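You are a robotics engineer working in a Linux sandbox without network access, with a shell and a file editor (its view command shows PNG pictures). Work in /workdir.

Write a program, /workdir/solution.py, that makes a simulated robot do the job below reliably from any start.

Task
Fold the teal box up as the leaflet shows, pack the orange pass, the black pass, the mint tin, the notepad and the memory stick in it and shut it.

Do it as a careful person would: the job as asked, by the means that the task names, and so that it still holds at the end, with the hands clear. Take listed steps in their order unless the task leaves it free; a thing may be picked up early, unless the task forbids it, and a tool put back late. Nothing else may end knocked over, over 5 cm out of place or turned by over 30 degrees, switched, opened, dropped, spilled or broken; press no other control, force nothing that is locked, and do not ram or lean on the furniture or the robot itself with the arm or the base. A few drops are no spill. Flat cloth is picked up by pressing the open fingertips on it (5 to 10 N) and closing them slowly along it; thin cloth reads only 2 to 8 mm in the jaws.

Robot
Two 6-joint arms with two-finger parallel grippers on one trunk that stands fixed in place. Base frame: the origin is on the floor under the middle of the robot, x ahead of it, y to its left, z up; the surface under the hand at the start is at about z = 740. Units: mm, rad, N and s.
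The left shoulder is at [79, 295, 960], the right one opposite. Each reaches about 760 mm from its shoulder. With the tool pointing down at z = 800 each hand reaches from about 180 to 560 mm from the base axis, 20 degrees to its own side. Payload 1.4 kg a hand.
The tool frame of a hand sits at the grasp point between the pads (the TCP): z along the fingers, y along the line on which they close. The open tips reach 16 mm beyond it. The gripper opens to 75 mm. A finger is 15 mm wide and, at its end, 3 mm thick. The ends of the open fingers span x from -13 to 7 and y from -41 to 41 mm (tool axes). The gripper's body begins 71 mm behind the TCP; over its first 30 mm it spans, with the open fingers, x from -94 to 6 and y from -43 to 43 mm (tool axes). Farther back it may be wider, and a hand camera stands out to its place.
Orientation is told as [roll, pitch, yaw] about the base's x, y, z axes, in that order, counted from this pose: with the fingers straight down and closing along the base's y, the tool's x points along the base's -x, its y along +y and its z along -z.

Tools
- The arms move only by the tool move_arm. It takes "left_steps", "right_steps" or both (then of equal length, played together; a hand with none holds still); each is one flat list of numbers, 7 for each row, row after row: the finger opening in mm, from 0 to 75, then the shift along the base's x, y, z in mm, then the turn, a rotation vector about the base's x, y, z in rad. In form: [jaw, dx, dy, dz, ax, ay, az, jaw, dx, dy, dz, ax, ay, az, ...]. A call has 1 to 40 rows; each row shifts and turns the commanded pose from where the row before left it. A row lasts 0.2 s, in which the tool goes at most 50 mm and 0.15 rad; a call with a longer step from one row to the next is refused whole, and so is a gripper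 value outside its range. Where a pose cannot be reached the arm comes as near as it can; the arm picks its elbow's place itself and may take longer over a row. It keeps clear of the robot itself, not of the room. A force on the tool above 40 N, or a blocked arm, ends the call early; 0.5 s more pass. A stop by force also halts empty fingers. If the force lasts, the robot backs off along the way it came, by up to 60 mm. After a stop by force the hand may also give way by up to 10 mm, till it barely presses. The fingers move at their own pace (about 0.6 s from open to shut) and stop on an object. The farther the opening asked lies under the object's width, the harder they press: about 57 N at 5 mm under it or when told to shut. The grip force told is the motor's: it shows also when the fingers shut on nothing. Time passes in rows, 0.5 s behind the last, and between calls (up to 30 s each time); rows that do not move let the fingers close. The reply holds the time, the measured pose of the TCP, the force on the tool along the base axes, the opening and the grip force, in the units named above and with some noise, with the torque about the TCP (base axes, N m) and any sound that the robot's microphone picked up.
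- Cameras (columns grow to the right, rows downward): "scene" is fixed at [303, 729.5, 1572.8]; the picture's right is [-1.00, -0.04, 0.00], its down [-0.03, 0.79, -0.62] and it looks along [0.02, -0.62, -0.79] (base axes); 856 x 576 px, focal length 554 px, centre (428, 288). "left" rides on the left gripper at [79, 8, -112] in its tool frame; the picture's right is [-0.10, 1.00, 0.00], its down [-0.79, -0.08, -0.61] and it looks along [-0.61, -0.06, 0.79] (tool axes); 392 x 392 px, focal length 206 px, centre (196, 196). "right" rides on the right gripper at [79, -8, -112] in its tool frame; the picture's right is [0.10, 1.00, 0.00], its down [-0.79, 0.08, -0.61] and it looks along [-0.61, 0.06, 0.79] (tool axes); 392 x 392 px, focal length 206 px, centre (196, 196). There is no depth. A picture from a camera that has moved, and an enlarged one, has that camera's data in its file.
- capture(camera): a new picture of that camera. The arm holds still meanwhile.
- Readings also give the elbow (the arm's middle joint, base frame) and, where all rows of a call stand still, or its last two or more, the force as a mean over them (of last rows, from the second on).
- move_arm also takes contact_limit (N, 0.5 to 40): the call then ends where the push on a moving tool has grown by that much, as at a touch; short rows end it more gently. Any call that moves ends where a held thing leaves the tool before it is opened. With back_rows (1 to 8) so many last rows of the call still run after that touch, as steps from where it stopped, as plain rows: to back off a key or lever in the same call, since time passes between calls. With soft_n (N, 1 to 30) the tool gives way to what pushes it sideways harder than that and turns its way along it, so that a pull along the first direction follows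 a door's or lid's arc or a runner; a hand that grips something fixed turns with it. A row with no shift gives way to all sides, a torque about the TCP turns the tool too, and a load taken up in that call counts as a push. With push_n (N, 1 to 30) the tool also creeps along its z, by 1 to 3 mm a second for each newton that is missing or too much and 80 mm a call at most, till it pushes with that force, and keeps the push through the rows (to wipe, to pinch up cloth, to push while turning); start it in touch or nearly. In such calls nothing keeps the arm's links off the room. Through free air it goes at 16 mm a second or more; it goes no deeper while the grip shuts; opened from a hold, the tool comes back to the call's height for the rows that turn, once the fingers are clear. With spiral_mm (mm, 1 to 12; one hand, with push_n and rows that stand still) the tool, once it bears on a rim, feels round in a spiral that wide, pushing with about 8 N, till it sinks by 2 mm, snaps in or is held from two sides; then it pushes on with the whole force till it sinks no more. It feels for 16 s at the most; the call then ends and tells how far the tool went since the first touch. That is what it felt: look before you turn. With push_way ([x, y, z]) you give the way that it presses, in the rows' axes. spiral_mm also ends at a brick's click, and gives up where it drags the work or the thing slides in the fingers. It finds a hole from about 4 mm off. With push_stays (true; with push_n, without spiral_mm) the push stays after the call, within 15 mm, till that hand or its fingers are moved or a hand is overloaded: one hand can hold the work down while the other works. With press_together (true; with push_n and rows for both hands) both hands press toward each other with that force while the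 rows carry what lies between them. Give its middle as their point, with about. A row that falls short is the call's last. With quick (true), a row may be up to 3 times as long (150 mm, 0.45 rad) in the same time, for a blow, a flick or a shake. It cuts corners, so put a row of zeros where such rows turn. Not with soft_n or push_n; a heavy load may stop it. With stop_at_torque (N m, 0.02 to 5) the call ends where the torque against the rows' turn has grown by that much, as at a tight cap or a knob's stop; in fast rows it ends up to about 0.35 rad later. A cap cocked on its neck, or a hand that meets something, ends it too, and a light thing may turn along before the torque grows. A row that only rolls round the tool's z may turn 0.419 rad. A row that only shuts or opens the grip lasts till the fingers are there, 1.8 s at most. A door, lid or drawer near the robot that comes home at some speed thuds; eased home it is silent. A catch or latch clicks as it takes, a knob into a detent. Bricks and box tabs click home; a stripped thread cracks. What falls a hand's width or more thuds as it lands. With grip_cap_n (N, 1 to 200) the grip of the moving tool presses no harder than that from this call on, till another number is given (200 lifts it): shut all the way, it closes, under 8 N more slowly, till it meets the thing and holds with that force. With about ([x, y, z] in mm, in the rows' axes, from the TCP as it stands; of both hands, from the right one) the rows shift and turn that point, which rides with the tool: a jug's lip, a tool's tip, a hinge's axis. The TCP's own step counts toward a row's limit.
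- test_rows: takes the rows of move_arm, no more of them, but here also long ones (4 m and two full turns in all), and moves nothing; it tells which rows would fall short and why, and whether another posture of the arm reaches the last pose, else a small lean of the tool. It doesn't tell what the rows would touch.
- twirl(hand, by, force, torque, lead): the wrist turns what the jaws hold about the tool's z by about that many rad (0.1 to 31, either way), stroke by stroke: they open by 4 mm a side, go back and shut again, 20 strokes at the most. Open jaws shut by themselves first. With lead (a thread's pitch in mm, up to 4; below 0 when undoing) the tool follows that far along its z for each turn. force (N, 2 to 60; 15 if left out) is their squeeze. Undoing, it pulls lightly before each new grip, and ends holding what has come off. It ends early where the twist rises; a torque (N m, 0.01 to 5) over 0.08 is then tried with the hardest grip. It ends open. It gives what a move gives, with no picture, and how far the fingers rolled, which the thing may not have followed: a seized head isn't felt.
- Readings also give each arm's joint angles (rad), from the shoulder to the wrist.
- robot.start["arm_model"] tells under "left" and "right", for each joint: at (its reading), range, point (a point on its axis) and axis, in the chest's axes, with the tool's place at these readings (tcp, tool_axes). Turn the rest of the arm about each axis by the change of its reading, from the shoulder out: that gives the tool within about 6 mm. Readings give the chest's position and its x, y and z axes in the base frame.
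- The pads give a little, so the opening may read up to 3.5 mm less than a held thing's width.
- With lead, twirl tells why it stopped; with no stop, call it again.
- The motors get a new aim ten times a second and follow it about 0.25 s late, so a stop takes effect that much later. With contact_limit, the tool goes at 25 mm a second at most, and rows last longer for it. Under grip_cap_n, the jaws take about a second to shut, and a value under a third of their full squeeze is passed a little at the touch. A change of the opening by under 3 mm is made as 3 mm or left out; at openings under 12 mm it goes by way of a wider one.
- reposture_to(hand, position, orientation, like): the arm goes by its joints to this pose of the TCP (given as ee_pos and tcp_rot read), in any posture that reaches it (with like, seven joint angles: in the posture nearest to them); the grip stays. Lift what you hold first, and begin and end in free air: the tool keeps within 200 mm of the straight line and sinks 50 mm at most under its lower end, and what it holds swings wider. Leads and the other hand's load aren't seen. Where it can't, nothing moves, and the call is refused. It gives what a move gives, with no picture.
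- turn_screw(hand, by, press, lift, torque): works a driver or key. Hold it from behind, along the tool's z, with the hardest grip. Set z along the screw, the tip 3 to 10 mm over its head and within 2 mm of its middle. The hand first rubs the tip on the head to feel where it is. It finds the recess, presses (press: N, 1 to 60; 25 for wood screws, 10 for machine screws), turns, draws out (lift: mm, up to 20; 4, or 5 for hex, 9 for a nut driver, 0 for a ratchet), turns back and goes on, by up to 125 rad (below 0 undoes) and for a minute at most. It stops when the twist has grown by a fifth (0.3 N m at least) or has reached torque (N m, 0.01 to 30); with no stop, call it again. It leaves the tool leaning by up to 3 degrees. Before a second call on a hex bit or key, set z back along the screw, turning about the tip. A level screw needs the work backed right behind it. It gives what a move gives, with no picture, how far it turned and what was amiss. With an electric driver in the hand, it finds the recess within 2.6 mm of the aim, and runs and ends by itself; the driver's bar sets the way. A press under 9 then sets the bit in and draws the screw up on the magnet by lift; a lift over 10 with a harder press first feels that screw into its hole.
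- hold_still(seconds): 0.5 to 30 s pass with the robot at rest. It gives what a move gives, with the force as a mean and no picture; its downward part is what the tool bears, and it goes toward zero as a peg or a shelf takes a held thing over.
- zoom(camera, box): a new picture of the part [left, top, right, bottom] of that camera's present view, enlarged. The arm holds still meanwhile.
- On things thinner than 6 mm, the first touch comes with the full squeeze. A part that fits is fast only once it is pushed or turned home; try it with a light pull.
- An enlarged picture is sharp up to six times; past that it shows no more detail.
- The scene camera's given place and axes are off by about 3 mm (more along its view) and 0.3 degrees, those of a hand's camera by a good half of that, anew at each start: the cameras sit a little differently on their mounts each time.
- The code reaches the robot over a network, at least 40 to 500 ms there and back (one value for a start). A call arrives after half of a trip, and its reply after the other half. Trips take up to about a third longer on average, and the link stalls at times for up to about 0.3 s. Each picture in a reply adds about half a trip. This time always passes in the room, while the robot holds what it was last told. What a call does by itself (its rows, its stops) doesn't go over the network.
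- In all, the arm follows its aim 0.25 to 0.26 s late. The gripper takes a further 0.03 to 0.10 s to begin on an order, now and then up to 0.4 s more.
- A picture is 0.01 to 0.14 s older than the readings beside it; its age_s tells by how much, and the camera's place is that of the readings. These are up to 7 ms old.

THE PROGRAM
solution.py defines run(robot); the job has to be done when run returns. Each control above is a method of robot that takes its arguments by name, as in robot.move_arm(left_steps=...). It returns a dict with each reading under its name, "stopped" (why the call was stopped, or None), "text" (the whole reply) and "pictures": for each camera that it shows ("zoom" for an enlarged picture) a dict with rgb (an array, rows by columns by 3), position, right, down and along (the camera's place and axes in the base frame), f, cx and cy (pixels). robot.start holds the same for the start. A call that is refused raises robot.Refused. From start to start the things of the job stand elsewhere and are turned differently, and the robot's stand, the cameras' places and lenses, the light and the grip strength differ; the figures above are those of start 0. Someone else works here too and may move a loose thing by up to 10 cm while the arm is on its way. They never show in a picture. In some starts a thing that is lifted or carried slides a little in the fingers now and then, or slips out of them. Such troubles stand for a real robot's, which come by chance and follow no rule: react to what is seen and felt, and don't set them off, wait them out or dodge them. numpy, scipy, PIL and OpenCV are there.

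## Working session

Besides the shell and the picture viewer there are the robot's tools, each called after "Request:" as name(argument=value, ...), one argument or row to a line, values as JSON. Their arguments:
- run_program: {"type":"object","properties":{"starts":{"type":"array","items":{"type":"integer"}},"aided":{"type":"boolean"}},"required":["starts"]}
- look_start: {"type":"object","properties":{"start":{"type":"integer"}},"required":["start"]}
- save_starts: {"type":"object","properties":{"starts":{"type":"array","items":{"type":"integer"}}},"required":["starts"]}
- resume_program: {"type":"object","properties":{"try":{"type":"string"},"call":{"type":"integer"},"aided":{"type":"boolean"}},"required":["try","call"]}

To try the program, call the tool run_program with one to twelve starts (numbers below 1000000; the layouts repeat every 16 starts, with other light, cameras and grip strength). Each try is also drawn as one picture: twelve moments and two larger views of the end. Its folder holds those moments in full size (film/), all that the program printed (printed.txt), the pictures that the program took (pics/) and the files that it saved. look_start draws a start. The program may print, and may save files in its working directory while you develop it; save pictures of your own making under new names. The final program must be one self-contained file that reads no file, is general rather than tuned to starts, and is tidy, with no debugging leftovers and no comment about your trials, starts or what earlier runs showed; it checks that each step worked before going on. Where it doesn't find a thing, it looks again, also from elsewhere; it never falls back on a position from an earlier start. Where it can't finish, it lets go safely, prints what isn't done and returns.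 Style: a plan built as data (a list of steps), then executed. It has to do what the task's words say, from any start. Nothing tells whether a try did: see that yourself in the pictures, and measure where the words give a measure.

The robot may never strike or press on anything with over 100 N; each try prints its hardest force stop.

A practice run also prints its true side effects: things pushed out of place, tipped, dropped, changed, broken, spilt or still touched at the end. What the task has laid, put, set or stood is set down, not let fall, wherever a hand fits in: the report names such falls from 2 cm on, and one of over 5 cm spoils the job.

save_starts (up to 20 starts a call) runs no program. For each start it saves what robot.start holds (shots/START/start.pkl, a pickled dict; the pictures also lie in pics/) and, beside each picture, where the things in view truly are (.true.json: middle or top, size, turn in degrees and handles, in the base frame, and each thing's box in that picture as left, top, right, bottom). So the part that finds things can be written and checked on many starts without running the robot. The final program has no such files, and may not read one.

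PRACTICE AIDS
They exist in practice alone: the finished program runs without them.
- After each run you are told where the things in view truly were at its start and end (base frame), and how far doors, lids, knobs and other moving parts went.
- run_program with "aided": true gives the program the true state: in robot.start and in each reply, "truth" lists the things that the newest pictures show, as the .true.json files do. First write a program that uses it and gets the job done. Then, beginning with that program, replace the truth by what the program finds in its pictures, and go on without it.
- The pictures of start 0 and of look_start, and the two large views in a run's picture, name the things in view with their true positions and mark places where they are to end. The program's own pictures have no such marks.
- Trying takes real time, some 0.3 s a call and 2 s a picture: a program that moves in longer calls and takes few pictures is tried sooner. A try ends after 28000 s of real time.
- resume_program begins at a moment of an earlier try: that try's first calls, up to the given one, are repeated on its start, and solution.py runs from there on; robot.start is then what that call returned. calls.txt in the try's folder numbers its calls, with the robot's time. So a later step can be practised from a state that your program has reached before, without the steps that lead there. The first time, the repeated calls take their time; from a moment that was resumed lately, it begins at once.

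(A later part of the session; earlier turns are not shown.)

```bash
cd /workdir/dev; sed -n 1,400p work.py
```

```text
# ---------------------------------------------------------------- getting the box and the hands ready

class Job:
    """The robot at its table."""

    def __init__(self, robot):
        self.body, self.room = Body(robot), Room(Box(HOME))
        self.hands = Hands(self.body, self.room)
        self.eyes = Eyes(self.hands)
        self.content = 0.0
        self.done, self.ahead, self.chosen, self.failed = [], [], [], []

    def settle(self, step):
        """The best strokes for a step. Where the arms lack room for it or for those ahead, the box is slid first."""
        for slides_left in range(4, -1, -1):
            box, tasks = Box(HOME, self.room.box.angles), []
            for coming in {id(coming): coming for coming in [step] + self.ahead}.values():
                tasks.append(coming.ways(box, self.room))
                box = box.folded(coming.result)
            for ways in filter(None, tasks[0]):
                ways.dislikes += [0.4 * self.failed.count(stroke.how) for stroke in ways.strokes]
            here = [self.hands.best(*task, self.room.box.frame @ inv(HOME)) for task in tasks]
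            score = min(map(score_of, here)) if self.room.safe(self.room.box.frame) > 0 else -1
            flat = self.room.box.angles["back wall"] < 6
            frame = self.better_place(tasks, score) if score < self.content and slides_left and flat else None
            say(" settle", np.round([h[0] for h in here], 2).tolist(), *[f"{s.hand[0]}{s.how}" for s in here[0][1]], "" if frame is None else xyyaw(frame))
            if frame is None:
                break
            self.slide(frame)
            self.content = 0.08 * slides_left
        if not here[0][1]:
            raise Trouble("the arms have no room")
        self.content, self.ahead, self.chosen = min(here[0][0] - 0.15, 0.3), [], [stroke.how for stroke in here[0][1]]
        return here[0][1]

    def path_to(self, frame):
        """The box's states on its way to a frame."""
        box, middle = self.room.box, pose((0, 110, 0))
        return [box] + [Box(step @ inv(middle), box.angles) for step in between(box.frame @ middle, frame @ middle, 40, 0.2, 2)]

    def better_place(self, tasks, score):
        """The frame at which the box best suits some tasks, if getting it there is worth it."""
        room, hands, options = self.room, self.hands, []
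        square = np.pi * np.round(yaw_of(room.box.frame) / np.pi)
        things = {name: footprint(name, frame) for name, frame in room.things.items() if frame[2, 3] == TABLE}
        for x, y, yaw in grid(range(335, 520, 20), range(-180, 181, 30), np.radians((-20, -10, 0, 10, 20))):
            frame = flat_pose(x, y, square + yaw)
            if room.safe(frame) > 20 and distance(room.box.frame, frame, 0) < 220 and distance(room.box.frame, frame) > 10:
                near = [name for name, points in things.items() if room.box.distances(put(room.box.frame @ inv(frame), points)).min() < 16]
                cost = 0.06 + distance(room.box.frame, frame, 250) / 1000 + 0.2 * len(near)
                options += [(1 - cost, cost, frame)] * ("leaflet" not in near)
        for ways in filter(None, sum(tasks, ())):
            options = [(min(hope, hands.hope(ways, frame @ inv(HOME)) - cost), cost, frame) for hope, cost, frame in options]
            options = [option for option in options if option[0] > max(score, -0.4)]
        best = (score, None)
        for k, (hope, cost, frame) in enumerate(sorted(options, key=score_of, reverse=True)):
            if hope < best[0] + 0.05 or k >= (16 if best[0] > 0.2 else 150):
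                break
            cleared = room.in_the_way(self.path_to(frame)[1:])
            for task in tasks:
                if hope > best[0] + 0.05:
                    hope = min(hope, hands.best(*task, frame @ inv(HOME), cleared)[0] - cost)
            if hope > best[0] + 0.05 and all(self.free_spots(name, self.path_to(frame)) for name in cleared):
                best = (hope, frame)
        return best[1]

    def slide(self, frame):
        """Slides the box to a frame, with one hand pressed on its floor and the other on its lid."""
        hands = self.hands
        for name in self.room.in_the_way(self.path_to(frame)[1:]):
            self.eyes.inspect(name)
            self.bring(name, self.path_to(frame))
        boxes = self.path_to(frame)
        score, pair = hands.best(presses("lid", grid((-60, 0, 60), (200, 275)), boxes, 9, 4),
                                 presses("floor", grid((-55, 0, 55), (-45, 10)), boxes, 9, 4), np.eye(4))
        say(" slide", round(score, 2), *[f"{s.hand[0]}{s.how}" for s in pair])
        if not pair or self.room.in_the_way(boxes[1:], 3):
            raise Trouble("the hands can't slide the box")
        hands.arrive({s.hand: s.come[0].pose for s in pair}, dict.fromkeys(HANDS, 0))
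        hands.together({s.hand: s.press[0].landing() for s in pair})
        for k in [*range(1, len(boxes)), -1, -1, -1]:
            ends = {s.hand: (hands.arm[s.hand].goal, s.press[k].pose) for s in pair}
            rows = max(distance(*poses, 0) for poses in ends.values()) // 8 + 1
            if k > 0 or max(np.hypot(*hands.lag(hand)[:2]) for hand in HANDS) > 4:
                for hand, arm in hands.arm.items():
                    arm.trim[:2] += np.clip(0.8 * hands.lag(hand)[:2], -10, 10)
                hands.together({s.hand: [s.press[k]._replace(pose=p, pace=12) for p in between(*ends[s.hand], 99, 9, rows)] for s in pair})
        for arm in hands.arm.values():
            arm.trim = np.zeros(6)
        hands.together({s.hand: [s.press[-1]._replace(push=s.press[0].push)] * 2 + s.press[-1].lifting() + [s.press[-1].hover(85)] for s in pair})
        self.room.box = boxes[-1]
        self.eyes.see()

    def approach(self, step):
        """Takes the hands over the start of a step's strokes, and gives the strokes as aimed by a look from there."""
        strokes = self.settle(step)
        for _ in range(3):
            planned, goals = self.room.box, {s.hand: s.come[0].pose for s in strokes}
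            far = lambda: max(distance(self.hands.arm[s.hand].goal, goals[s.hand]) for s in strokes) > 60
            unseen = far()
            self.hands.only(goals, {s.hand: s.jaw for s in strokes})
            if unseen:
                self.eyes.see()
            if np.abs(self.room.box.corners() - planned.corners()).max() > 14:
                strokes = self.settle(step)
            elif not far():
                break
        self.hands.only({s.hand: s.come[0].pose for s in strokes}, {s.hand: s.jaw for s in strokes})
        return [s.placed(s.hand, self.eyes.move_for(s.hand)) for s in strokes]

    def take_hold(self, step):
        """Has one hand hold the box and takes the other to its work."""
        work, hold = self.approach(step)
        point = hold.press[0]
        if hold.jaw:
            shut = point._replace(jaw=1)
            self.hands.follow(hold.hand, hold.come + [point.clear(FREE, 10)] * 2 + [shut.clear(FREE)] * 6 + [shut], grip_cap_n=20)
        else:
            self.hands.follow(hold.hand, hold.come + point.landing())
        self.hands.follow(work.hand, work.come)
        return work, hold

    def let_go(self, work, hold):
        self.hands.relax(work.hand, work.leave)
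        point = hold.press[0]
        self.hands.relax(hold.hand, ([point.clear(FREE)._replace(jaw=hold.jaw)] * 4 if hold.jaw else point.lifting()) + hold.come)

    def suited(self, name, frames, boxes, least):
        """The best of some frames for a thing, in easy reach and clear of the box in some states, each with a dislike."""
        room, spots = self.room, []
        for frame in frames:
            points = footprint(name, frame)
            others = min(off_block(points, thing, SIZES[other]).min() for other, thing in room.things.items() if other != name)
            from_box = min(box.distances(points).min() for box in boxes)
            if min(others, from_box) > least and frame[0, 3] >= max(room.edge + 40, 260) and room.span[0] <= frame[1, 3] <= room.span[1]:
                spots.append((frame, (max(130 - from_box, 0) + max(50 - others, 0) + max(stretch(frame) - 490, 0)) / 150 + abs(frame[0, 3] - 400) / 700))
        return sorted(spots, key=lambda spot: spot[1])[:5]

    def free_spots(self, name, boxes):
        """Frames on the table to which a thing may be carried, each with a dislike."""
        now = self.room.things[name]
        arm = self.hands.arm[nearer(now[:3, 3])]
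        places = grid(range(270, 565, 25), arm.side * np.arange(max(np.multiply(self.room.span, arm.side)), 150, -35))
        spots = []
        for turn in (0, -0.6, 0.6, np.pi / 2):
            frames = [flat_pose(*place, yaw_of(now) + turn + np.radians(bearing(arm, place) - bearing(arm, now[:, 3]))) for place in places]
            spots += [(frame, dislike + abs(turn) / 5) for frame, dislike in self.suited(name, [f for f in frames if stretch(f) < 520], boxes, 20)]
        return spots

    def bring(self, name, boxes=None):
        """Puts a thing where it is easy to take, clear of the box; one that no hand can grip is drawn along the table."""
        hands, room, frame = self.hands, self.room, self.room.things[name]
        boxes = boxes or [room.box.folded({"back wall": 0, "lid": 0})]
        if not self.carry(name, self.free_spots(name, boxes)) and frame[2, 3] == TABLE:
            goals = self.suited(name, [pose(80 * rot(turn * UP)[:, 0]) @ frame for turn in np.radians(range(0, 360, 30))], boxes, 8)[:3]
            heading = bearing(hands.arm[nearer(frame[:3, 3])], frame[:, 3])
            for work in hands.best(drags(room.box, name, frame, heading, goals), None, np.eye(4))[1] if goals else ():
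                say(" drag", name, work.how)
                hands.only({work.hand: work.come[0].pose}, {work.hand: 0})
                top, end = work.press
                hands.follow(work.hand, top.landing() + [end] + end.lifting() + [end.hover()])
                room.things[name] = pose(gap(top.pose, end.pose)[:3] * (1, 1, 0)) @ frame

    def carry(self, name, goals):
        """Carries a thing to one of some frames. Tells whether a hand had room for that."""
        hands, room, eyes = self.hands, self.room, self.eyes
        packed = {other: frame for other, frame in room.things.items() if frame[2, 3] > TABLE and other != name}
        ways = carries(room.box, name, room.things[name], goals, packed.items()) if goals else None
        strokes = hands.best(ways, None, np.eye(4), packed)[1] if ways else []
        if not strokes:
            return False
        (work,) = strokes
        hand, arm, (width, goal) = work.hand, hands.arm[work.hand], work.how
        say(" carry", name, hand, width, "lean", np.degrees(np.arccos(-work.take[0].pose[2, 2])).round(), xyyaw(goal).round())
        take, up = self.pick(name, work)
        lay, over, other = work.lay[0], work.over[0], hands.arm[OTHER[hand]]
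        load = put(inv(take.pose), footprint(name, room.things[name]))
        path = hands.route(hand, up.pose, over.pose, width, balls(other, other.goal, 75)[0], load, [name])[1]
        if self.body.move({hand: [up._replace(pace=8)] + [Point(step, pace=25) for step in path] + [over]}):
            self.body.anchor(hand)
            lay, over, goal = take, up, room.things[name]
        elif goal[2, 3] > TABLE:
            planned = room.box.frame
            eyes.see(visits=0)
            goal, lay = room.box.frame @ inv(planned) @ goal, lay.placed(eyes.move_for(hand, planned))
        hands.follow(hand, [over, lay.clear(24 * UP, 10)])
        arm.trim[:2] += np.clip(hands.lag(hand)[:2], -4, 4)
        hands.follow(hand, [lay.clear(9 * UP, 6), lay._replace(pace=3), lay])
        if arm.width < width - 9:
            raise Trouble(f"the {name} slipped out")
        room.things[name] = goal
        room.laid.add(name)
        lay = lay.clear(-UP * min(hands.lag(hand)[2] + 1, 0))
        hands.follow(hand, [lay] + [lay._replace(jaw=arm.width + 8)] * 4)
        hands.follow(hand, [lay.clear(20 * UP, 6), over, over.hover(95)._replace(jaw=75)])
        view = eyes.take(hand)
        for other in packed:
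            eyes.spot(other, view)
        if not eyes.spot(name, view):
            eyes.inspect(name)
        return True

    def pick(self, name, work):
        """Grips a thing after a last look at it. Gives the point of the grip, and one above it."""
        hands, room, (width, _) = self.hands, self.room, work.how
        planned = room.things[name]
        hands.only({work.hand: work.come[0].pose}, {work.hand: 75})
        self.eyes.spot(name, self.eyes.take(work.hand), 0.8)
        seen = min((room.things[name] @ pose(r=rot(half * UP)) for half in (0, np.pi)), key=lambda frame: distance(frame, planned))
        if distance(seen, planned, 50) > 15:
            raise Trouble(f"the {name} has moved")
        take, up = (point.placed(seen @ inv(planned)) for point in work.take + work.come)
        wide = min(width + (10 if seen[2, 3] > TABLE else 24), 75)
        room.laid.discard(name)
        hands.follow(work.hand, [point._replace(jaw=wide) for point in (up, up, take.clear(22 * UP), take.clear(FREE, 4), take.clear(FREE))])
        hands.follow(work.hand, [take.clear(FREE)._replace(jaw=0)] * 7, grip_cap_n=10)
        say("  grip", hands.arm[work.hand].width, hands.lag(work.hand).round())
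        if abs(hands.arm[work.hand].width - width) > 7:
            raise Trouble(f"the {name} isn't gripped as meant")
        return take, up if seen[2, 3] > TABLE else take.hover(36)


# ---------------------------------------------------------------- the steps

@dataclass
class Step:
    """Something to do to a part of the box, or to a thing. Ahead counts the later steps that the box's place should suit too."""
    name: str
    peak: float = 0
    enough: float = 0
    ahead: int = 0
    tries = 6

    @property
    def names(self):
        return FRONT[1:] if self.name == "wall top" else (self.name,)

    @property
    def result(self):
        return dict.fromkeys(self.names, (rest_after(self.peak) + 4) / len(self.names))

    @property
    def ranges(self):
        return {self.names: (0, rest_after(self.peak) + 16)}

    def lack(self, room):
        """By how much the step falls short of being done."""
        return self.enough - sum(room.box.angles[name] for name in self.names)

    def check(self, job, expected):
        job.room.box = job.room.box.folded(expected)
        angles = job.room.box.angles
        job.eyes.see({names: limits for names, limits in self.ranges.items() if angles.get(names, 0) < limits[1] + 30})


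class Fold(Step):
    """One hand lifts a short panel by its edge, stroke by stroke, and then bends it over."""
    tries, squeezes = 20, (12, 15, 9, 18)

    def ways(self, box, room):
        strokes, flat = [], box.folded(dict.fromkeys(self.names, 0))
        straight = [y for x, y in PANELS[self.names[-1]][3] if x == LENGTH[self.names[-1]]]
        for how in grid((-90, 90), (-20, -12, 0, 12, 20), (-26, -13, 0, 13, 26) if self.name == "wall top" else (-40, -20, 0, 20, 40)):
            fingers = Straddle(flat, self.name, *how)
            jaw = fingers.length + 14
            land = fingers.land(6, jaw)[-1]
            bend = fingers.rocking(14, jaw)[2:5:2] + [fingers.pry(14, jaw - 4)[-1], fingers.over(12, 120)]
            bend += [fingers.over(44, 125), fingers.over(44, self.peak)] * (self.peak > 120)
            if min(straight) + 10 < fingers.along < max(straight) - 10:
                strokes.append(Stroke(jaw, [PANELS[self.name][0], *self.names], abs(fingers.lean) / 40 + abs(fingers.along) / 1000, how,
                                      come=[land.hover(80)], bend=[land] + bend))
        return Ways(strokes), None

    def do(self, job):
        (work,) = job.approach(self)
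        fingers = Straddle(Box(work.move @ HOME, job.room.box.angles), self.name, *work.how)
        rest = (self.lift if fingers.angle < 52 else self.bend)(job.hands, job.hands.arm[work.hand], fingers)
        job.hands.follow(work.hand, [Point(job.hands.arm[work.hand].goal).hover(70)] + work.come)
        self.check(job, dict.fromkeys(self.names, max(rest, fingers.angle) / len(self.names)))

    def lift(self, hands, arm, fingers):
        back, flat = 14, fingers.angle < 8
        width = back + fingers.span
        *down, met = fingers.meet(back, width)
        hands.follow(arm.hand, down)
        shift = (NUDGE - hands.trace(arm.hand, met, 2)) * met.way
        arm.trim, fingers.box = np.zeros(6), Box(pose(shift) @ fingers.box.frame, fingers.box.angles)
        self.squeezes = self.squeezes[1:] + self.squeezes[:1]
        for less in (0, 3.2, 6.4):
            stand = fingers.point(back, -3.5 if flat else -1, width - less, press=24 if flat else 21, thrust=3)
            hands.follow(arm.hand, [stand] + [stand._replace(jaw=stand.jaw - 3.2)] * 2, grip_cap_n=self.squeezes[-1] if flat else 15)
            say("  stand", np.linalg.norm(shift).round(1), round(width), arm.width, arm.squeeze, hands.lag(arm.hand).round(), hands.body.reply[arm.hand + "_contact_force"])
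            if arm.squeeze > 4 or not flat:
                break
        widths = [round(width), arm.width]  # DEV
        for _ in range(0 if flat else 5):
            if back + 0.6 * fingers.length < arm.width < width + 1:
                width = arm.width - 2
                hands.follow(arm.hand, fingers.rocking(back, arm.width))
                widths.append(arm.width)  # DEV
        upright = arm.width <= back + 0.74 * fingers.length
        if upright:
            hands.follow(arm.hand, [fingers.point(back, -1, width, thrust=2, squeeze=5) for width in np.arange(arm.width, back + 3, -4)])
            widths.append(arm.width)  # DEV
        hands.follow(arm.hand, fingers.pry(back, arm.width, 24 if flat else 19))
        if arm.squeeze > 3:
            hands.body.wait(5)
        say("  lift", *widths, arm.width, "G", hands.body.reply[arm.hand + "_grip_force"])
        hands.follow(arm.hand, fingers.release(back, 27, arm.width, min(back + fingers.span + 13, 75)))
        return rest_after(112 if upright else fingers.angle + 35)

    def bend(self, hands, arm, fingers):
        back = min(46, 66 - fingers.span)
        closing = [fingers.point(back, 0, width, squeeze=1) for width in np.arange(70, back + 2, -5)]
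        over = [fingers.over(back, angle) for angle in np.arange(self.peak, 89, -6)]
        hands.follow(arm.hand, fingers.land(back, 75) + closing + over[::-1] + over[:1] * 2, grip_cap_n=18)
        hands.body.wait(9)
        say("  bend", arm.width, tangle(self.name), "G", hands.body.reply[arm.hand + "_grip_force"])
        hands.follow(arm.hand, over[1::2] + fingers.release(back, 0, back + 2, 75))
        self.peak = min(self.peak + 3, 172)
        return rest_after(self.peak)


class Push(Step):
    """One hand pushes an ear or a raised side far over and keeps it there a while; the other holds the box."""

    @property
    def ears(self):
        return [name for name, panel in PANELS.items() if panel[0] == self.name]

    @property
    def result(self):
        return super().result | (dict.fromkeys(self.ears, -30) or {PANELS[self.name][0]: 86})

    @property
    def ranges(self):
        bent_back = self.ears or [self.name.replace("front", "back")]
        return dict.fromkeys(bent_back, (-55, 15)) | {self.name: (-45 * ("ear" in self.name), 110)}

    def ways(self, box, room):
        name, strokes = self.name, []
        if "ear" in name:
            box = box.folded({PANELS[name][0]: 85})
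            holds = wall_holds(box, PANELS[name][0])
            options = [(tool(yaw, *lean), (40, np.sign(box.poses[name][2, 1]) * 4), lean[0] / 150, (yaw, *lean))
                       for yaw, lean in grid(range(0, 360, 45), [(0, 0)] + grid((18, 28), range(0, 360, 45)))]
        else:
            holds = floor_holds(box, box.folded({name: self.peak}))
            options = [(leaning(box.creases[name], yaw, -lean, tilt), (40, along), (abs(tilt) + abs(lean - 10)) / 150 + abs(abs(yaw) - 90) / 300, (yaw, lean, tilt, along))
                       for yaw, lean, tilt, along in grid((-120, -90, -60, 60, 90, 120), (-10, 0, 10, 20), (-18, 0, 18), (-45, 0, 45))]
        for r, spot, dislike, how in options:
            push = pushing(box, name, self.peak, r, spot)
            after = sprung(box, push[-1].box)
            back = [point.clear(FREE, 10) for point in pushing(after.folded({name: after.angles[name] - 10}), name, self.peak, r, spot, 3)[2::-1]]
            first, last = (point.clear(-14 * unit(point.way * (1, 1, 0))) for point in (push[0], back[-1]))
            strokes.append(Stroke(0, [name], dislike, how, come=[first.hover(85), first], push=push, leave=back + [last, last.hover(85)]))
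        return Ways(strokes), holds

    def do(self, job):
        work, hold = job.take_hold(self)
        job.hands.follow(work.hand, work.push[:-2])
        job.hands.trace(work.hand, work.push[-2])
        short = job.hands.trace(work.hand, work.push[-1], 1)
        job.body.wait(11)
        say("  push", self.peak, tangle(self.name), "short", round(short, 1), "trim", job.hands.arm[work.hand].trim[:3].round())
        job.let_go(work, hold)
        self.check(job, self.result)
        if self.lack(job.room) < 15:
            self.peak = min(self.peak + 4 + self.lack(job.room), 168)


class RaiseFront(Step):
    """One hand takes the inner wall and draws the front wall up by it."""
    ranges = {"front wall": (0, 90), FRONT[1:]: (10, 120)}

    def ways(self, box, room):
        crease, strokes = box.creases[self.name], []
        front, slope = box.angles[self.name], sum(box.angles[name] for name in FRONT)
        for how in grid((-90, 90), (-18, 0, 18), (-25, 0, 25), (105, 115, 125)):
            yaw, tilt, along, last = how

            def point(front, slope, pull, jaw):
                state = box.folded({self.name: front} | dict.fromkeys(FRONT[1:], (slope - front) / 2))
                grip = at(put(state.poses["inner wall"], (34, along, 0)), leaning(crease, yaw, slope - 90, tilt))
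                return Point(grip, state.poses[self.name][:3, :3] @ (pull / 2, 0, pull), 6, state, state.poses[self.name][:3, 2], jaw)
            first, end = point(front, slope, 0, 26), point(self.result[self.name], 90, 0, 26)
            lift = [point(angle, np.interp(angle, (0, self.peak), (90, last)), 4, 1) for angle in np.linspace(front, self.peak, 6)[1:]]
            above = first.clear(-45 * first.pose[:3, 2])
            strokes.append(Stroke(26, FRONT, abs(tilt) / 100 + (125 - last) / 150, how, come=[above.hover(), above], reach=[first],
                                  lift=lift, leave=[end._replace(jaw=1)] + [end] * 4 + [end.hover(115)]))
        return Ways(strokes), floor_holds(box, lift[-1].box, 20)

    def do(self, job):
        work, hold = job.take_hold(self)
        job.hands.follow(work.hand, work.reach + [work.reach[0]._replace(jaw=1)] * 5 + work.lift[:-1], grip_cap_n=20)
        short = job.hands.trace(work.hand, work.lift[-1], 2)
        say("  front", *map(tangle, FRONT), "short", round(short, 1), job.hands.arm[work.hand].width)
        job.let_go(work, hold)
```

```bash
cd /workdir/dev; sed -n 400,713p work.py; cat harness.py exp.py
```

```text
        job.let_go(work, hold)
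        self.check(job, self.result)


class RollIn(Step):
    """One finger rolls the inner wall over the ears while the other backs the front wall; the palm presses the tabs home."""
    result, names, tries = LATCHED, FRONT, 9
    ranges = {"front wall": (20, 95), FRONT[1:]: (30, 170)}

    def ways(self, box, room):
        crease, strokes = box.creases[self.name], []
        outward, done = crease[:3, 0], box.folded(self.result)
        front, least = box.angles[self.name], box.angles["wall top"] + box.angles["inner wall"]
        # the front wall's angle, the bend of its top, the spot on the inner wall, the tool's lean, the other finger's gap and its push
        steps = [(front, least, 22, 36, 45, 0), ((front + 66) / 2, (least + 96) / 2, 24, 36, 45, 0), (66, 96, 26, 36, 42, 0),
                 (68, 96, 27, 36, 30, 0), (70, 96, 28, 36, 20, 0), (72, 95, 28, 36, 10, 0), (76, 92, 28, 36, 0, 4), (90, 80, 28, 36, 0, 6),
                 (90, 100, 28, 26, 0, 3), (89, 118, 28, 15, 1, 0), (90, 135, 33, 8, 2, 0), (90, 148, 40, -2, 1, 0), (90, 153, 46, -11, 0, 0)]
        for yaw in (-90, 90):
            side, roll = np.sign(leaning(crease, yaw, 0, 0)[:, 0] @ crease[:3, 1]), []
            for angle, bend, spot, lean, slack, backing in steps if least < 150 else [(90, least, 40, 0, 25, 0), steps[-1]]:
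                bend = max(bend, least if least > 150 else min(least, 184 - angle))
                state = box.folded({self.name: angle, "wall top": bend / 2, "inner wall": bend / 2})
                r, normal = leaning(crease, yaw, -lean, 0), state.poses["inner wall"][:3, 2]
                tip = put(state.poses["inner wall"], (spot, side * 45, -CARD / 2))
                across = r[:, 1] * np.sign(r[:, 1] @ outward)
                wall = state.poses[self.name]
                to_rim = put(wall, (LENGTH[self.name], 0, -CARD / 2)) - tip
                width = min(max(to_rim @ across, to_rim @ wall[:3, 2] / min(across @ wall[:3, 2], -0.3)) + slack, 75)
                heel = vec(-np.clip(20 * r[2, 0], -6, 6), -np.sign(r[:, 1] @ outward) * (width / 2 + 3 * np.clip((110 - bend) / 40, 0, 1)), 16)
                push = np.clip((bend - least) / 10, 0, 5) * (normal if slack > 5 else normal * UP) - backing * outward
                roll.append(Point(at(tip, r, heel), push, 5, state, normal, width))
            # the fingertips' place and height, their swing outward and along the wall, the pace, the jaws
            astride = [Point(at(put(crease, (out, side * 45, height)), leaning(crease, yaw, swing, side * tilt)), FREE, pace, done, FREE, jaw, PALM)
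                       for out, height, swing, tilt, pace, jaw in ((0, 12, 11, 0, 3, 6.5), (-3.4, 10, 0, 0, 1, 6.5), (-3.4, 14, 0, 0, 6, 13),
                       (-3.4, 18, 0, 10, 6, 13), (-3.4, 23, 0, 21, 6, 13), (-3.4, 18, 0, 21, 6, None), (-3.4, 24, 0, 21, 6, 24))]
            first = roll[0].clear(-15 * roll[0].way * (1, 1, 0))
            strokes.append(Stroke(75, (*FRONT, "left front ear", "right front ear", "palm"), 0, (yaw,), come=[first.hover(125), first], roll=roll,
                                  pinch=astride[:2], tilt=astride[2:5], seat=astride[5:6], leave=astride[6:] * 3 + [astride[6].hover(95)]))
        return Ways(strokes), floor_holds(box, done)

    def do(self, job):
        work, hold = job.take_hold(self)
        hands, hand, arm = job.hands, work.hand, job.hands.arm[work.hand]
        hands.follow(hand, work.roll, grip_cap_n=20)
        say("  roll", arm.width, *map(tangle, FRONT), hands.lag(hand).round())
        for again in (False, True, True) if np.hypot(*hands.lag(hand)[:2]) < 11 else ():
            if 14 <= arm.width < 30 or not again:
                hands.follow(hand, [work.pinch[0]._replace(jaw=arm.width + 12)] * 4 * again + work.pinch[:1] * 4, grip_cap_n=36)
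                say("  swung", arm.width, *map(tangle, FRONT), hands.lag(hand).round())
                hands.follow(hand, work.pinch[1:] * 3)
                say("  pinch", arm.width, *map(tangle, FRONT), hands.lag(hand).round())
        if arm.width < 14 and hands.lag(hand)[2] > -27:
            hands.follow(hand, [work.pinch[1]._replace(jaw=13)] * 3)
            hands.follow(hand, work.tilt)
            self.seat(hands, arm, work.seat[0])
        else:
            work.leave = [work.roll[-1].clear(FREE)._replace(jaw=75)] * 4 + work.come[:1]
        job.let_go(work, hold)
        self.check(job, {self.name: 55, "wall top": 50, "inner wall": 50})

    def seat(self, hands, arm, point):
        """Presses the wall's top till the tabs click, while a light grip keeps them over their slots."""
        def press(jaw, cap):
            raised = point.clear(5 * UP, 6)
            hands.follow(arm.hand, [raised] + [raised._replace(jaw=13)] * 3 + [raised._replace(jaw=jaw)] * 5, grip_cap_n=cap)
            hands.follow(arm.hand, [point._replace(push=-force * UP) for force in (0, 24, 24, 28, 28, 31, 31, 0)])
            say("  seat", jaw, arm.width, arm.squeeze, *map(tangle, FRONT), hands.body.heard)

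        for jaw, cap in [(6.5, 12), (8.8, 36), (0, 12)] * 4:
            if hands.body.heard.count("click") < 2:
                press(jaw, cap)
        press(10, 36)

    def check(self, job, expected):
        if "click" in job.body.heard:
            job.room.box = job.room.box.folded(LATCHED)
            job.eyes.see()
        else:
            super().check(job, expected)
            if job.room.box.angles[self.name] > 80:
                job.room.box = job.room.box.folded({"wall top": 60, "inner wall": 95})


class RaiseBack(Step):
    """One hand takes the lid by a wing and draws it up, and the back wall with it, so that its crease gives."""
    result = {"back wall": 14, "lid": -3}
    ranges = {"back wall": (0, 45)}

    def ways(self, box, room):
        crease, strokes = box.creases[self.name], []
        for wing, last in grid(("left lid wing", "right lid wing"), (0, 12, 24)):
            def point(back, pull, jaw):
                state = box.folded({self.name: back})
                r = leaning(crease, 180, np.interp(back, (0, 80), (-15, last)), 0)
                spot = put(state.poses[wing], (30, 8 if "left" in wing else -8, 0))
                return Point(at(spot, r, (0, 0, 6)), state.poses["lid"][:3, :3] @ (pull, 0, pull), 8, state, FREE, jaw)
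            first, end = point(box.angles[self.name], 0, 28), point(22, 0, 28)
            lift = [point(back, pull, 1) for back, pull in ((15, 2), (30, 2), (45, 2), (self.peak, 2), (40, 0), (22, 0))]
            strokes.append(Stroke(28, [wing], (24 - last) / 150, (wing, last), come=[first.clear(-60 * first.pose[:3, 2]), first],
                                  lift=lift, leave=[end] * 4 + [end.clear(-70 * end.pose[:3, 2])]))
        return Ways(strokes), floor_holds(box, lift[3].box, 20, grid((-60, 0, 60), (-35, 0)))

    def do(self, job):
        work, hold = job.take_hold(self)
        job.hands.follow(work.hand, [work.come[-1]._replace(jaw=1)] * 5, grip_cap_n=20)
        job.hands.follow(work.hand, work.lift)
        job.let_go(work, hold)
        self.check(job, self.result)


@dataclass
class Fetch:
    """A thing that lies at the end of the arms' reach is put nearer."""
    name: str
    ahead, tries, result = 0, 5, {}

    def lack(self, room):
        return float(stretch(room.things[self.name]) > 535)

    def do(self, job):
        job.eyes.inspect(self.name)
        job.bring(self.name)
        job.eyes.inspect(self.name)

    def check(self, job, expected):
        job.eyes.see()
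        job.eyes.inspect(self.name)


@dataclass
class Pack(Fetch):
    """A hand lays a thing on the box's floor, at a place and a yaw of the box's axes, clear of the lid's wings and flap."""
    place: tuple
    yaw: float
    tries = 8

    def goals(self, frame):
        return [(frame @ pose((*self.place, CARD), rot(np.radians(self.yaw + half) * UP)), 0) for half in (0, 180)]

    def ways(self, box, room):
        goals = self.goals(box.frame)
        return carries(box, self.name, goals[0][0], goals[:1], hands=[nearer(room.things[self.name][:3, 3])]), None

    def lack(self, room):
        u, v, _ = put(inv(room.box.frame), footprint(self.name, room.things[self.name])).T
        return max(np.abs(u).max() - 94, -76 - v.min(), v.max() - 88, self.name not in room.laid)

    def do(self, job):
        def spare(frame):
            points = footprint(self.name, self.goals(frame)[0][0])
            return min([6] + [off_block(points, room.things[other], size).min() for other in room.laid - {self.name} for size in blocks(other)])

        room = job.room
        job.eyes.inspect(self.name)
        frames = [room.box.frame @ pose((aside, 0, 0)) for aside in range(-6, 7, 2)]
        if not job.carry(self.name, self.goals(max(frames, key=lambda frame: spare(frame) - distance(frame, room.box.frame) / 3))):
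            job.bring(self.name)


class Shut(Step):
    """One hand pushes the back wall up and the lid over; the other holds the front wall, then tucks the flap in behind it."""
    result = dict.fromkeys(("back wall", "lid", "lid flap", "left lid wing", "right lid wing", "left back ear", "right back ear"), 91)
    ranges = {("back wall", "lid"): (0, 184), "back wall": (0, 92), "lid": (-10, 94)}
    names, tries = ("back wall", "lid"), 4

    def ways(self, box, room):
        return Ways(list(self.swings(box))), Ways(list(self.tucks(box)))

    def swings(self, box):
        crease, now = box.creases["back wall"], (box.angles["back wall"], box.angles["lid"])
        # the back wall's angle, the lid's, and how far from the lid's end the fingertips are
        stiff = [(30, 0, 26), (50, 7, 32), (70, 10, 38), (88, 12, 42), (90, 28, 46), (90, 43, 52)]
        stiff = [(*now, np.interp(sum(now), (10, 100), (22, 42)))] + [step for step in stiff if step[0] + step[1] > sum(now) + 10]
        limp = [(*now, 145), (max(now[0], 70), now[1], 145), (92, 58, 145), (91, 58, 110)]
        steps, behind, palm = (stiff, 50, []) if now[1] < 12 else (limp, 130, ["palm"])
        for how in grid((-90, 90), (32, 40), (-18, 0, 18), (-40, 0, 40)):
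            yaw, lean, tilt, along = how
            r = leaning(crease, yaw, -lean, tilt)
            swing = [lid_point(box, r, along, *step) for step in steps + [(90, 57, 60)]]
            shut = [lid_point(box, r, along, 90, lid, 60)._replace(pace=3) for lid in (65, 67, 72, 76, 81, 86, 91)]
            first, far = (swing[0].clear(back * crease[:3, 0]) for back in (20, behind))
            yield Stroke(0, list(self.result)[:5] + palm, abs(tilt) / 100 + (lean - 32) / 100 + abs(along) / 500, how,
                         come=[far.hover(115), far, first], swing=swing, lower=shut[:5], shut=shut[5:])

    def tucks(self, box):
        front = box.creases["front wall"]
        # the fingertips' place before the front wall and their height, their push, their pace
        path = ((16, 70, 0, 10), (26, 105, 0, 10), (5, 102.5, 0, 6), (-16.5, 87, 3.5, 6), (-15, 73, 3, 3), (-13.5, 63, 3, 3),
                (-12, 61, 2, 2.5), (8, 66.5, 0, 4), (58, 98, 0, 15))
        for how in grid((-90, 90), (-18, 0, 18), (-45, 0, 45)):
            yaw, tilt, along = how
            r = leaning(front, yaw, -47, tilt)
            press = Point(tiptoe(put(front, (-3.6, along, 55.5)), r), -15 * UP, 8, box)
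            points = [Point(at(put(front, (out, along, height)), r), -force * front[:3, 0], pace, box) for out, height, force, pace in path]
            yield Stroke(0, (*FRONT, "left front ear", "right front ear"), abs(tilt) / 100 + abs(along) / 500, how,
                         come=[press.hover(100)], rise=points[:2], tuck=points[2:7], leave=points[7:], press=[press])

    def do(self, job):
        work, hold = job.take_hold(self)
        hands = job.hands
        hands.follow(work.hand, work.swing)
        say("  swing", lstate(), hands.lag(work.hand).round())
        tucked = hands.lag(work.hand)[2] > -18 and self.tuck(job, work, hold)
        hands.follow(hold.hand, hold.leave)
        if tucked:
            hands.follow(work.hand, work.shut + [work.shut[-1]._replace(push=-10 * UP)] * 2)
            job.body.wait(12)
            say("  91", lstate(), hands.lag(work.hand).round())
            hands.relax(work.hand, work.shut[-1].lifting())
        hands.relax(work.hand, [point.clear(FREE) for point in (work.come + work.swing)[::-1]])
        self.check(job, self.result if tucked else {"back wall": 35, "lid": 30})

    def tuck(self, job, work, hold):
        """Brings the lid down while a finger pushes the flap in, the farther the longer it stands on the wall. Tells if it went in."""
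        def sunk():
            return hands.lag(work.hand)[2] > max(-6, hands.lag(hold.hand)[2] - 12)

        hands, arm = job.hands, job.hands.arm[work.hand]
        job.room.box = job.room.box.folded({"back wall": 90, "lid": 57})
        job.eyes.see({"lid": (48, 66)}, visits=0)
        plate, late = job.room.box.poses["lid"], np.radians(np.clip(56.5 - job.room.box.angles["lid"], -3, 3))
        work.lower, work.shut = ([point.placed(pose(113 * late * plate[:3, 2])) for point in part] for part in (work.lower, work.shut))
        hands.follow(hold.hand, [hold.press[0].clear(3 * UP)] + hold.rise)
        for lid, flap in zip(work.lower, hold.tuck):
            hands.together({work.hand: [lid], hold.hand: [flap]})
            if hands.lag(work.hand)[2] < -1 and lid.box.angles["lid"] < 74:
                arm.trim[2] = max(arm.trim[2] + hands.lag(work.hand)[2] - 1, -12)
                hands.follow(work.hand, [lid])
            say("  tuck", lstate(), hands.lag(work.hand).round(), hands.lag(hold.hand).round())
        for more in range(4, 29, 4):
            if not sunk():
                hands.together({work.hand: [work.lower[2]], hold.hand: [flap.placed(pose(more * unit(flap.push)))] * 2})
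                hands.follow(work.hand, [lid])
                say("  more", lstate(), hands.lag(work.hand).round(), hands.lag(hold.hand).round())
        if sunk():
            return True
        hands.relax(work.hand, work.swing[-1:])
        return False


PACKING = [
    Pack("orange pass", place=(-55, -21), yaw=0),
    Pack("black pass", place=(55, -21), yaw=0),
    Pack("mint tin", place=(-37, 56), yaw=0),
    Pack("notepad", place=(39, 56), yaw=0),
    Pack("memory stick", place=(0, -10), yaw=90),
]
EARS = [
    Push("left front ear", peak=142, enough=74, ahead=1),
    Push("left back ear", peak=158, enough=87),
    Push("right front ear", peak=137, enough=74, ahead=1),
    Push("right back ear", peak=158, enough=87),
]
WINGS = [
    Fold("right lid wing", peak=157, enough=87),
    Fold("left lid wing", peak=161, enough=87),
]
# A step that comes a second time is looked at afresh, and done again only if it has come undone.
PLAN = [
    *[Fetch(step.name) for step in PACKING],
    Fold("right side", peak=112, enough=50, ahead=1),
    Push("right side", peak=155, enough=86),
    Fold("left side", peak=112, enough=50, ahead=1),
    Push("left side", peak=155, enough=86),
    *EARS,
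    Fold("wall top", peak=112, enough=48, ahead=6),
    *EARS,
    RaiseFront("front wall", peak=80, enough=25),
    RollIn("front wall", enough=265),
    *WINGS,
    Fold("lid flap", peak=133, enough=72),
    *WINGS,
    RaiseBack("back wall", peak=58, enough=8, ahead=11),
    *PACKING,
    *PACKING,
    Shut("lid", enough=174),
]


def run(robot):
    job, plan = Job(robot), copy.deepcopy(PLAN)
    try:
        job.eyes.survey()
        execute(job, plan)
    except Exception as trouble:
        print(f"Not done: {', '.join(f'{type(step).__name__} {step.name}' for step in plan)}; {trouble}.")
        job.hands.retreat()


def execute(job, plan):
    """Takes the steps off the plan as they get done."""
    while plan:
        step = plan[0]
        if stage(job, plan): return  # DEV
        job.content, job.failed = 0.55, []
        job.ahead = [coming for coming in plan[1:1 + step.ahead] if coming not in job.done]
        doubtful = step in job.done
        for _ in range(step.tries):
            try:
                if doubtful:
                    step.check(job, {})
                if step.lack(job.room) <= 0:
                    break
                doubtful = False
                step.do(job)
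            except Trouble:
                say("TROUBLE", sys.exc_info()[1])
                doubtful = True
                job.failed += job.chosen
                job.hands.retreat()
        if step.lack(job.room) > 6:
            raise Trouble(f"the {step.name} doesn't stay as it should")
        job.done.append(plan.pop(0))
    job.hands.only()

import pickle, os, sys, time, traceback
np.set_printoptions(precision=1, suppress=True, linewidth=220)
SHORT={'left side':'Ls','right side':'Rs','left front ear':'Lf','right front ear':'Rf','left back ear':'Lb','right back ear':'Rb','front wall':'F','wall top':'T','inner wall':'I','back wall':'B','lid':'Lid','left lid wing':'Lw','right lid wing':'Rw','lid flap':'Fl'}
class Spy:
    """dev wrapper: counts calls, logs"""
    def __init__(self, robot, n=0):
        self.r=robot; self.n=n; self.start=robot.start; self.Refused=robot.Refused; self.truth=robot.start.get('truth'); self.log=[]
    def __getattr__(self, name):
        def call(**kw):
            self.n+=1
            r=getattr(self.r,name)(**kw)
            self.truth=r.get('truth',self.truth)
            self.log.append((self.n,name,kw,{k:v for k,v in r.items() if k!='pictures'}))
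            for k,p in r.get('pictures',{}).items():
                self.last=p
            return r
        return call
    def __getstate__(self): return {}
    def __setstate__(self,s): pass
SPY=None
LOG=None
def say(*a):
    print(f'[{SPY.n}]',*a,file=LOG,flush=True)
def tstate():
    if not SPY.truth: return ''
    T={t['name']:t for t in SPY.truth}; b=T.get('teal box')
    return (f"box {b['centre']} y{b['yaw']:.0f} t{b['tilt']} " if b else '')+' '.join(f"{s}{T['teal box '+n]['now']:.0f}" for n,s in SHORT.items() if 'teal box '+n in T)
import types
def _mod():
    m=types.ModuleType('solmod'); sys.modules['solmod']=m
    for n,c in list(globals().items()):
        if isinstance(c,type) and c.__module__ in ('<run_path>','solution','solmod','__main__'): c.__module__='solmod'; setattr(m,n,c)
def checkpoint(name,state):
    pickle.dump((SPY.n,state),open(f'ck_{name}.pkl','wb')); say('CHECKPOINT',name)
def begin(robot,resume=None):
    global SPY,LOG
    LOG=open('log.txt','w'); _mod()
    SPY=Spy(robot)
    if resume:
        SPY.n,state=pickle.load(open('/workdir/runs/'+resume,'rb'))
        return state
def true_box(truth,box):
    T={t['name']:t for t in truth}
    ang={n:T['teal box '+n]['now'] for n in NAMES if 'teal box '+n in T}
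    box=box.folded(ang)
    if 'teal box lid' in T and 'teal box back wall' not in T:
        box=box.folded({'back wall':np.degrees(np.arcsin(np.clip((T['teal box lid']['pivot'][2]-741.5)/52.8,-1,1)))})
    local=Box(np.eye(4),box.angles)
    A=[local.creases[n][:2,3] for n in ang]; B=[T['teal box '+n]['pivot'][:2] for n in ang]
    if 'teal box' in T: A.append((0,0)); B.append(T['teal box']['centre'][:2])
    A,B=np.array(A),np.array(B); frame=box.frame
    if len(A)>2:
        a,b=A-A.mean(0),B-B.mean(0)
        yaw=np.arctan2((a[:,0]*b[:,1]-a[:,1]*b[:,0]).sum(),(a*b).sum())
        frame=flat_pose(*(B.mean(0)-rot((0,0,yaw))[:2,:2]@A.mean(0)),yaw)
    return Box(frame,box.angles),ang
def run(robot):
    t=time.process_time()
    try:
        main(robot)
    except Exception:
        LOG.write(''.join(traceback.format_exc().splitlines(True)[-9:])); print('EXC')
    finally:
        say('END cpu',round(time.process_time()-t),'clock',SPY.log[-1][3].get('clock') if SPY.log else 0)
        pickle.dump(SPY.log,open('calls.pkl','wb')); [pickle.dump(VIEWS[k:k+60],open(f'views{k//60:02d}.pkl','wb')) for k in range(0,len(VIEWS),60)]; LOG.close()
VIEWS=[]
def keep(hands,camera,view):
    picture=dict(SPY.last); picture['rgb']=cv2.imencode('.jpg',np.asarray(picture['rgb'])[...,:3],[cv2.IMWRITE_JPEG_QUALITY,95,cv2.IMWRITE_JPEG_SAMPLING_FACTOR,cv2.IMWRITE_JPEG_SAMPLING_FACTOR_444])[1]
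    VIEWS.append(dict(n=SPY.n,camera=camera,picture=picture,pose=view.pose,truth=SPY.truth,frame=hands.room.box.frame,angles=hands.room.box.angles,things=dict(hands.room.things),
                      arms=[balls(a,a.now(),a.width)[0] for a in hands.arm.values()],tips={h:put(a.now(),TIP) for h,a in hands.arm.items()}))
def xyyaw(f): return np.r_[f[:2,3],np.degrees(yaw_of(f))]
WORLD=[np.eye(4)]
def world(box): WORLD[0]=box.frame@inv(true_box(SPY.truth,box)[0].frame) if SPY.truth else np.eye(4)
def tangle(name):
    T={t['name']:t for t in SPY.truth or []}
    return T.get('teal box '+name,{}).get('now')
def lstate():
    T={t['name']:t for t in SPY.truth or []}; b=T.get('teal box'); l=T.get('teal box lid')
    return (f"{b['centre'][:2]} t{b['tilt']} " if b else '')+' '.join(f"{SHORT[n]}{T['teal box '+n]['now']:.0f}" for n in ('back wall','lid','left lid wing','right lid wing','lid flap','wall top') if 'teal box '+n in T)
def ints(a): return ','.join(str(int(round(x))) for x in a)
def saw(box,views,ranges,cov,corrections,sought,seen):
    out=[' see',''.join(v.camera[0] for v in views),f'{seen.sum()}/{sought.sum()}',ints(xyyaw(box.frame))]
    ang={}
    if SPY.truth:
        tb,ang=true_box([t for v in VIEWS[-len(views):] for t in v['truth']],box)
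        out.append('e'+ints(gap(WORLD[0]@tb.frame,box.frame)[[0,1,5]]*(1,1,57)))
    out+=[v.camera[0]+ints(put(c,v.pivot)-v.pivot) for v,c in zip(views,corrections) if v.camera!='scene']
    groups=[tuple(np.atleast_1d(k)) for k in ranges]
    for g in groups+[g for g in [(n,) for n in NAMES[1:] if n not in FRONT[1:]]+[FRONT[1:]] if g not in groups]:
        w=np.r_[0,0,np.isin(NAMES,g)]; a=sum(box.angles[n] for n in g); t=sum(ang[n] for n in g) if all(n in ang for n in g) else None
        if g in groups or t is not None and abs(t-a)>5: out.append(f"{SHORT[g[0]]}{a:.0f}~{np.sqrt(w@cov@w):.0f}"+(f"({t:.0f})" if t is not None else '')+('!' if t is not None and abs(t-a)>8 else ''))
    say(*out)
def spotted(name,view,s,frame):
    T={t['name']:t for t in SPY.truth or []}.get(name)
    if frame is not None and s>.5: say('  spot',name[:3],view.camera[0],round(s,2),ints(xyyaw(frame)),'e'+ints((inv(WORLD[0])@frame)[:2,3]-T['centre'][:2])+f" z{T['centre'][2]:.0f}" if T else '')
STOP=[None]
def stage(job,plan):
    k=len(PLAN)-len(plan); pickle.dump((SPY.n,(job,plan,WORLD[0])),open(f'ck_{k}.pkl','wb'))
    say('STEP',k,type(plan[0]).__name__,plan[0].name,'t',round(job.body.reply['clock']),'cpu',round(time.process_time()))
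    return k==STOP[0]

RESUME=None; STOP[0]=None; CALL=None
def main(robot):
    if RESUME:
        job,_,WORLD[0]=begin(robot,f"{RESUME[0]}/ck_{RESUME[1]}.pkl"); job.body.robot=SPY; K=RESUME[1]; K+=(RESUME[0]<'085')*(4*(K>13)+2*(K>18)); plan=copy.deepcopy(PLAN); job.done=plan[:K]; plan=plan[K:]
        if CALL:
            SPY.n=CALL; job.body.take(robot.start)
            for h,a in job.body.arm.items(): a.jaw=a.width; job.body.anchor(h)
            job.body.wait(20); plan[0].check(job,{})
    else:
        begin(robot); job=Job(SPY); plan=copy.deepcopy(PLAN); job.eyes.survey()
    execute(job,plan)
```

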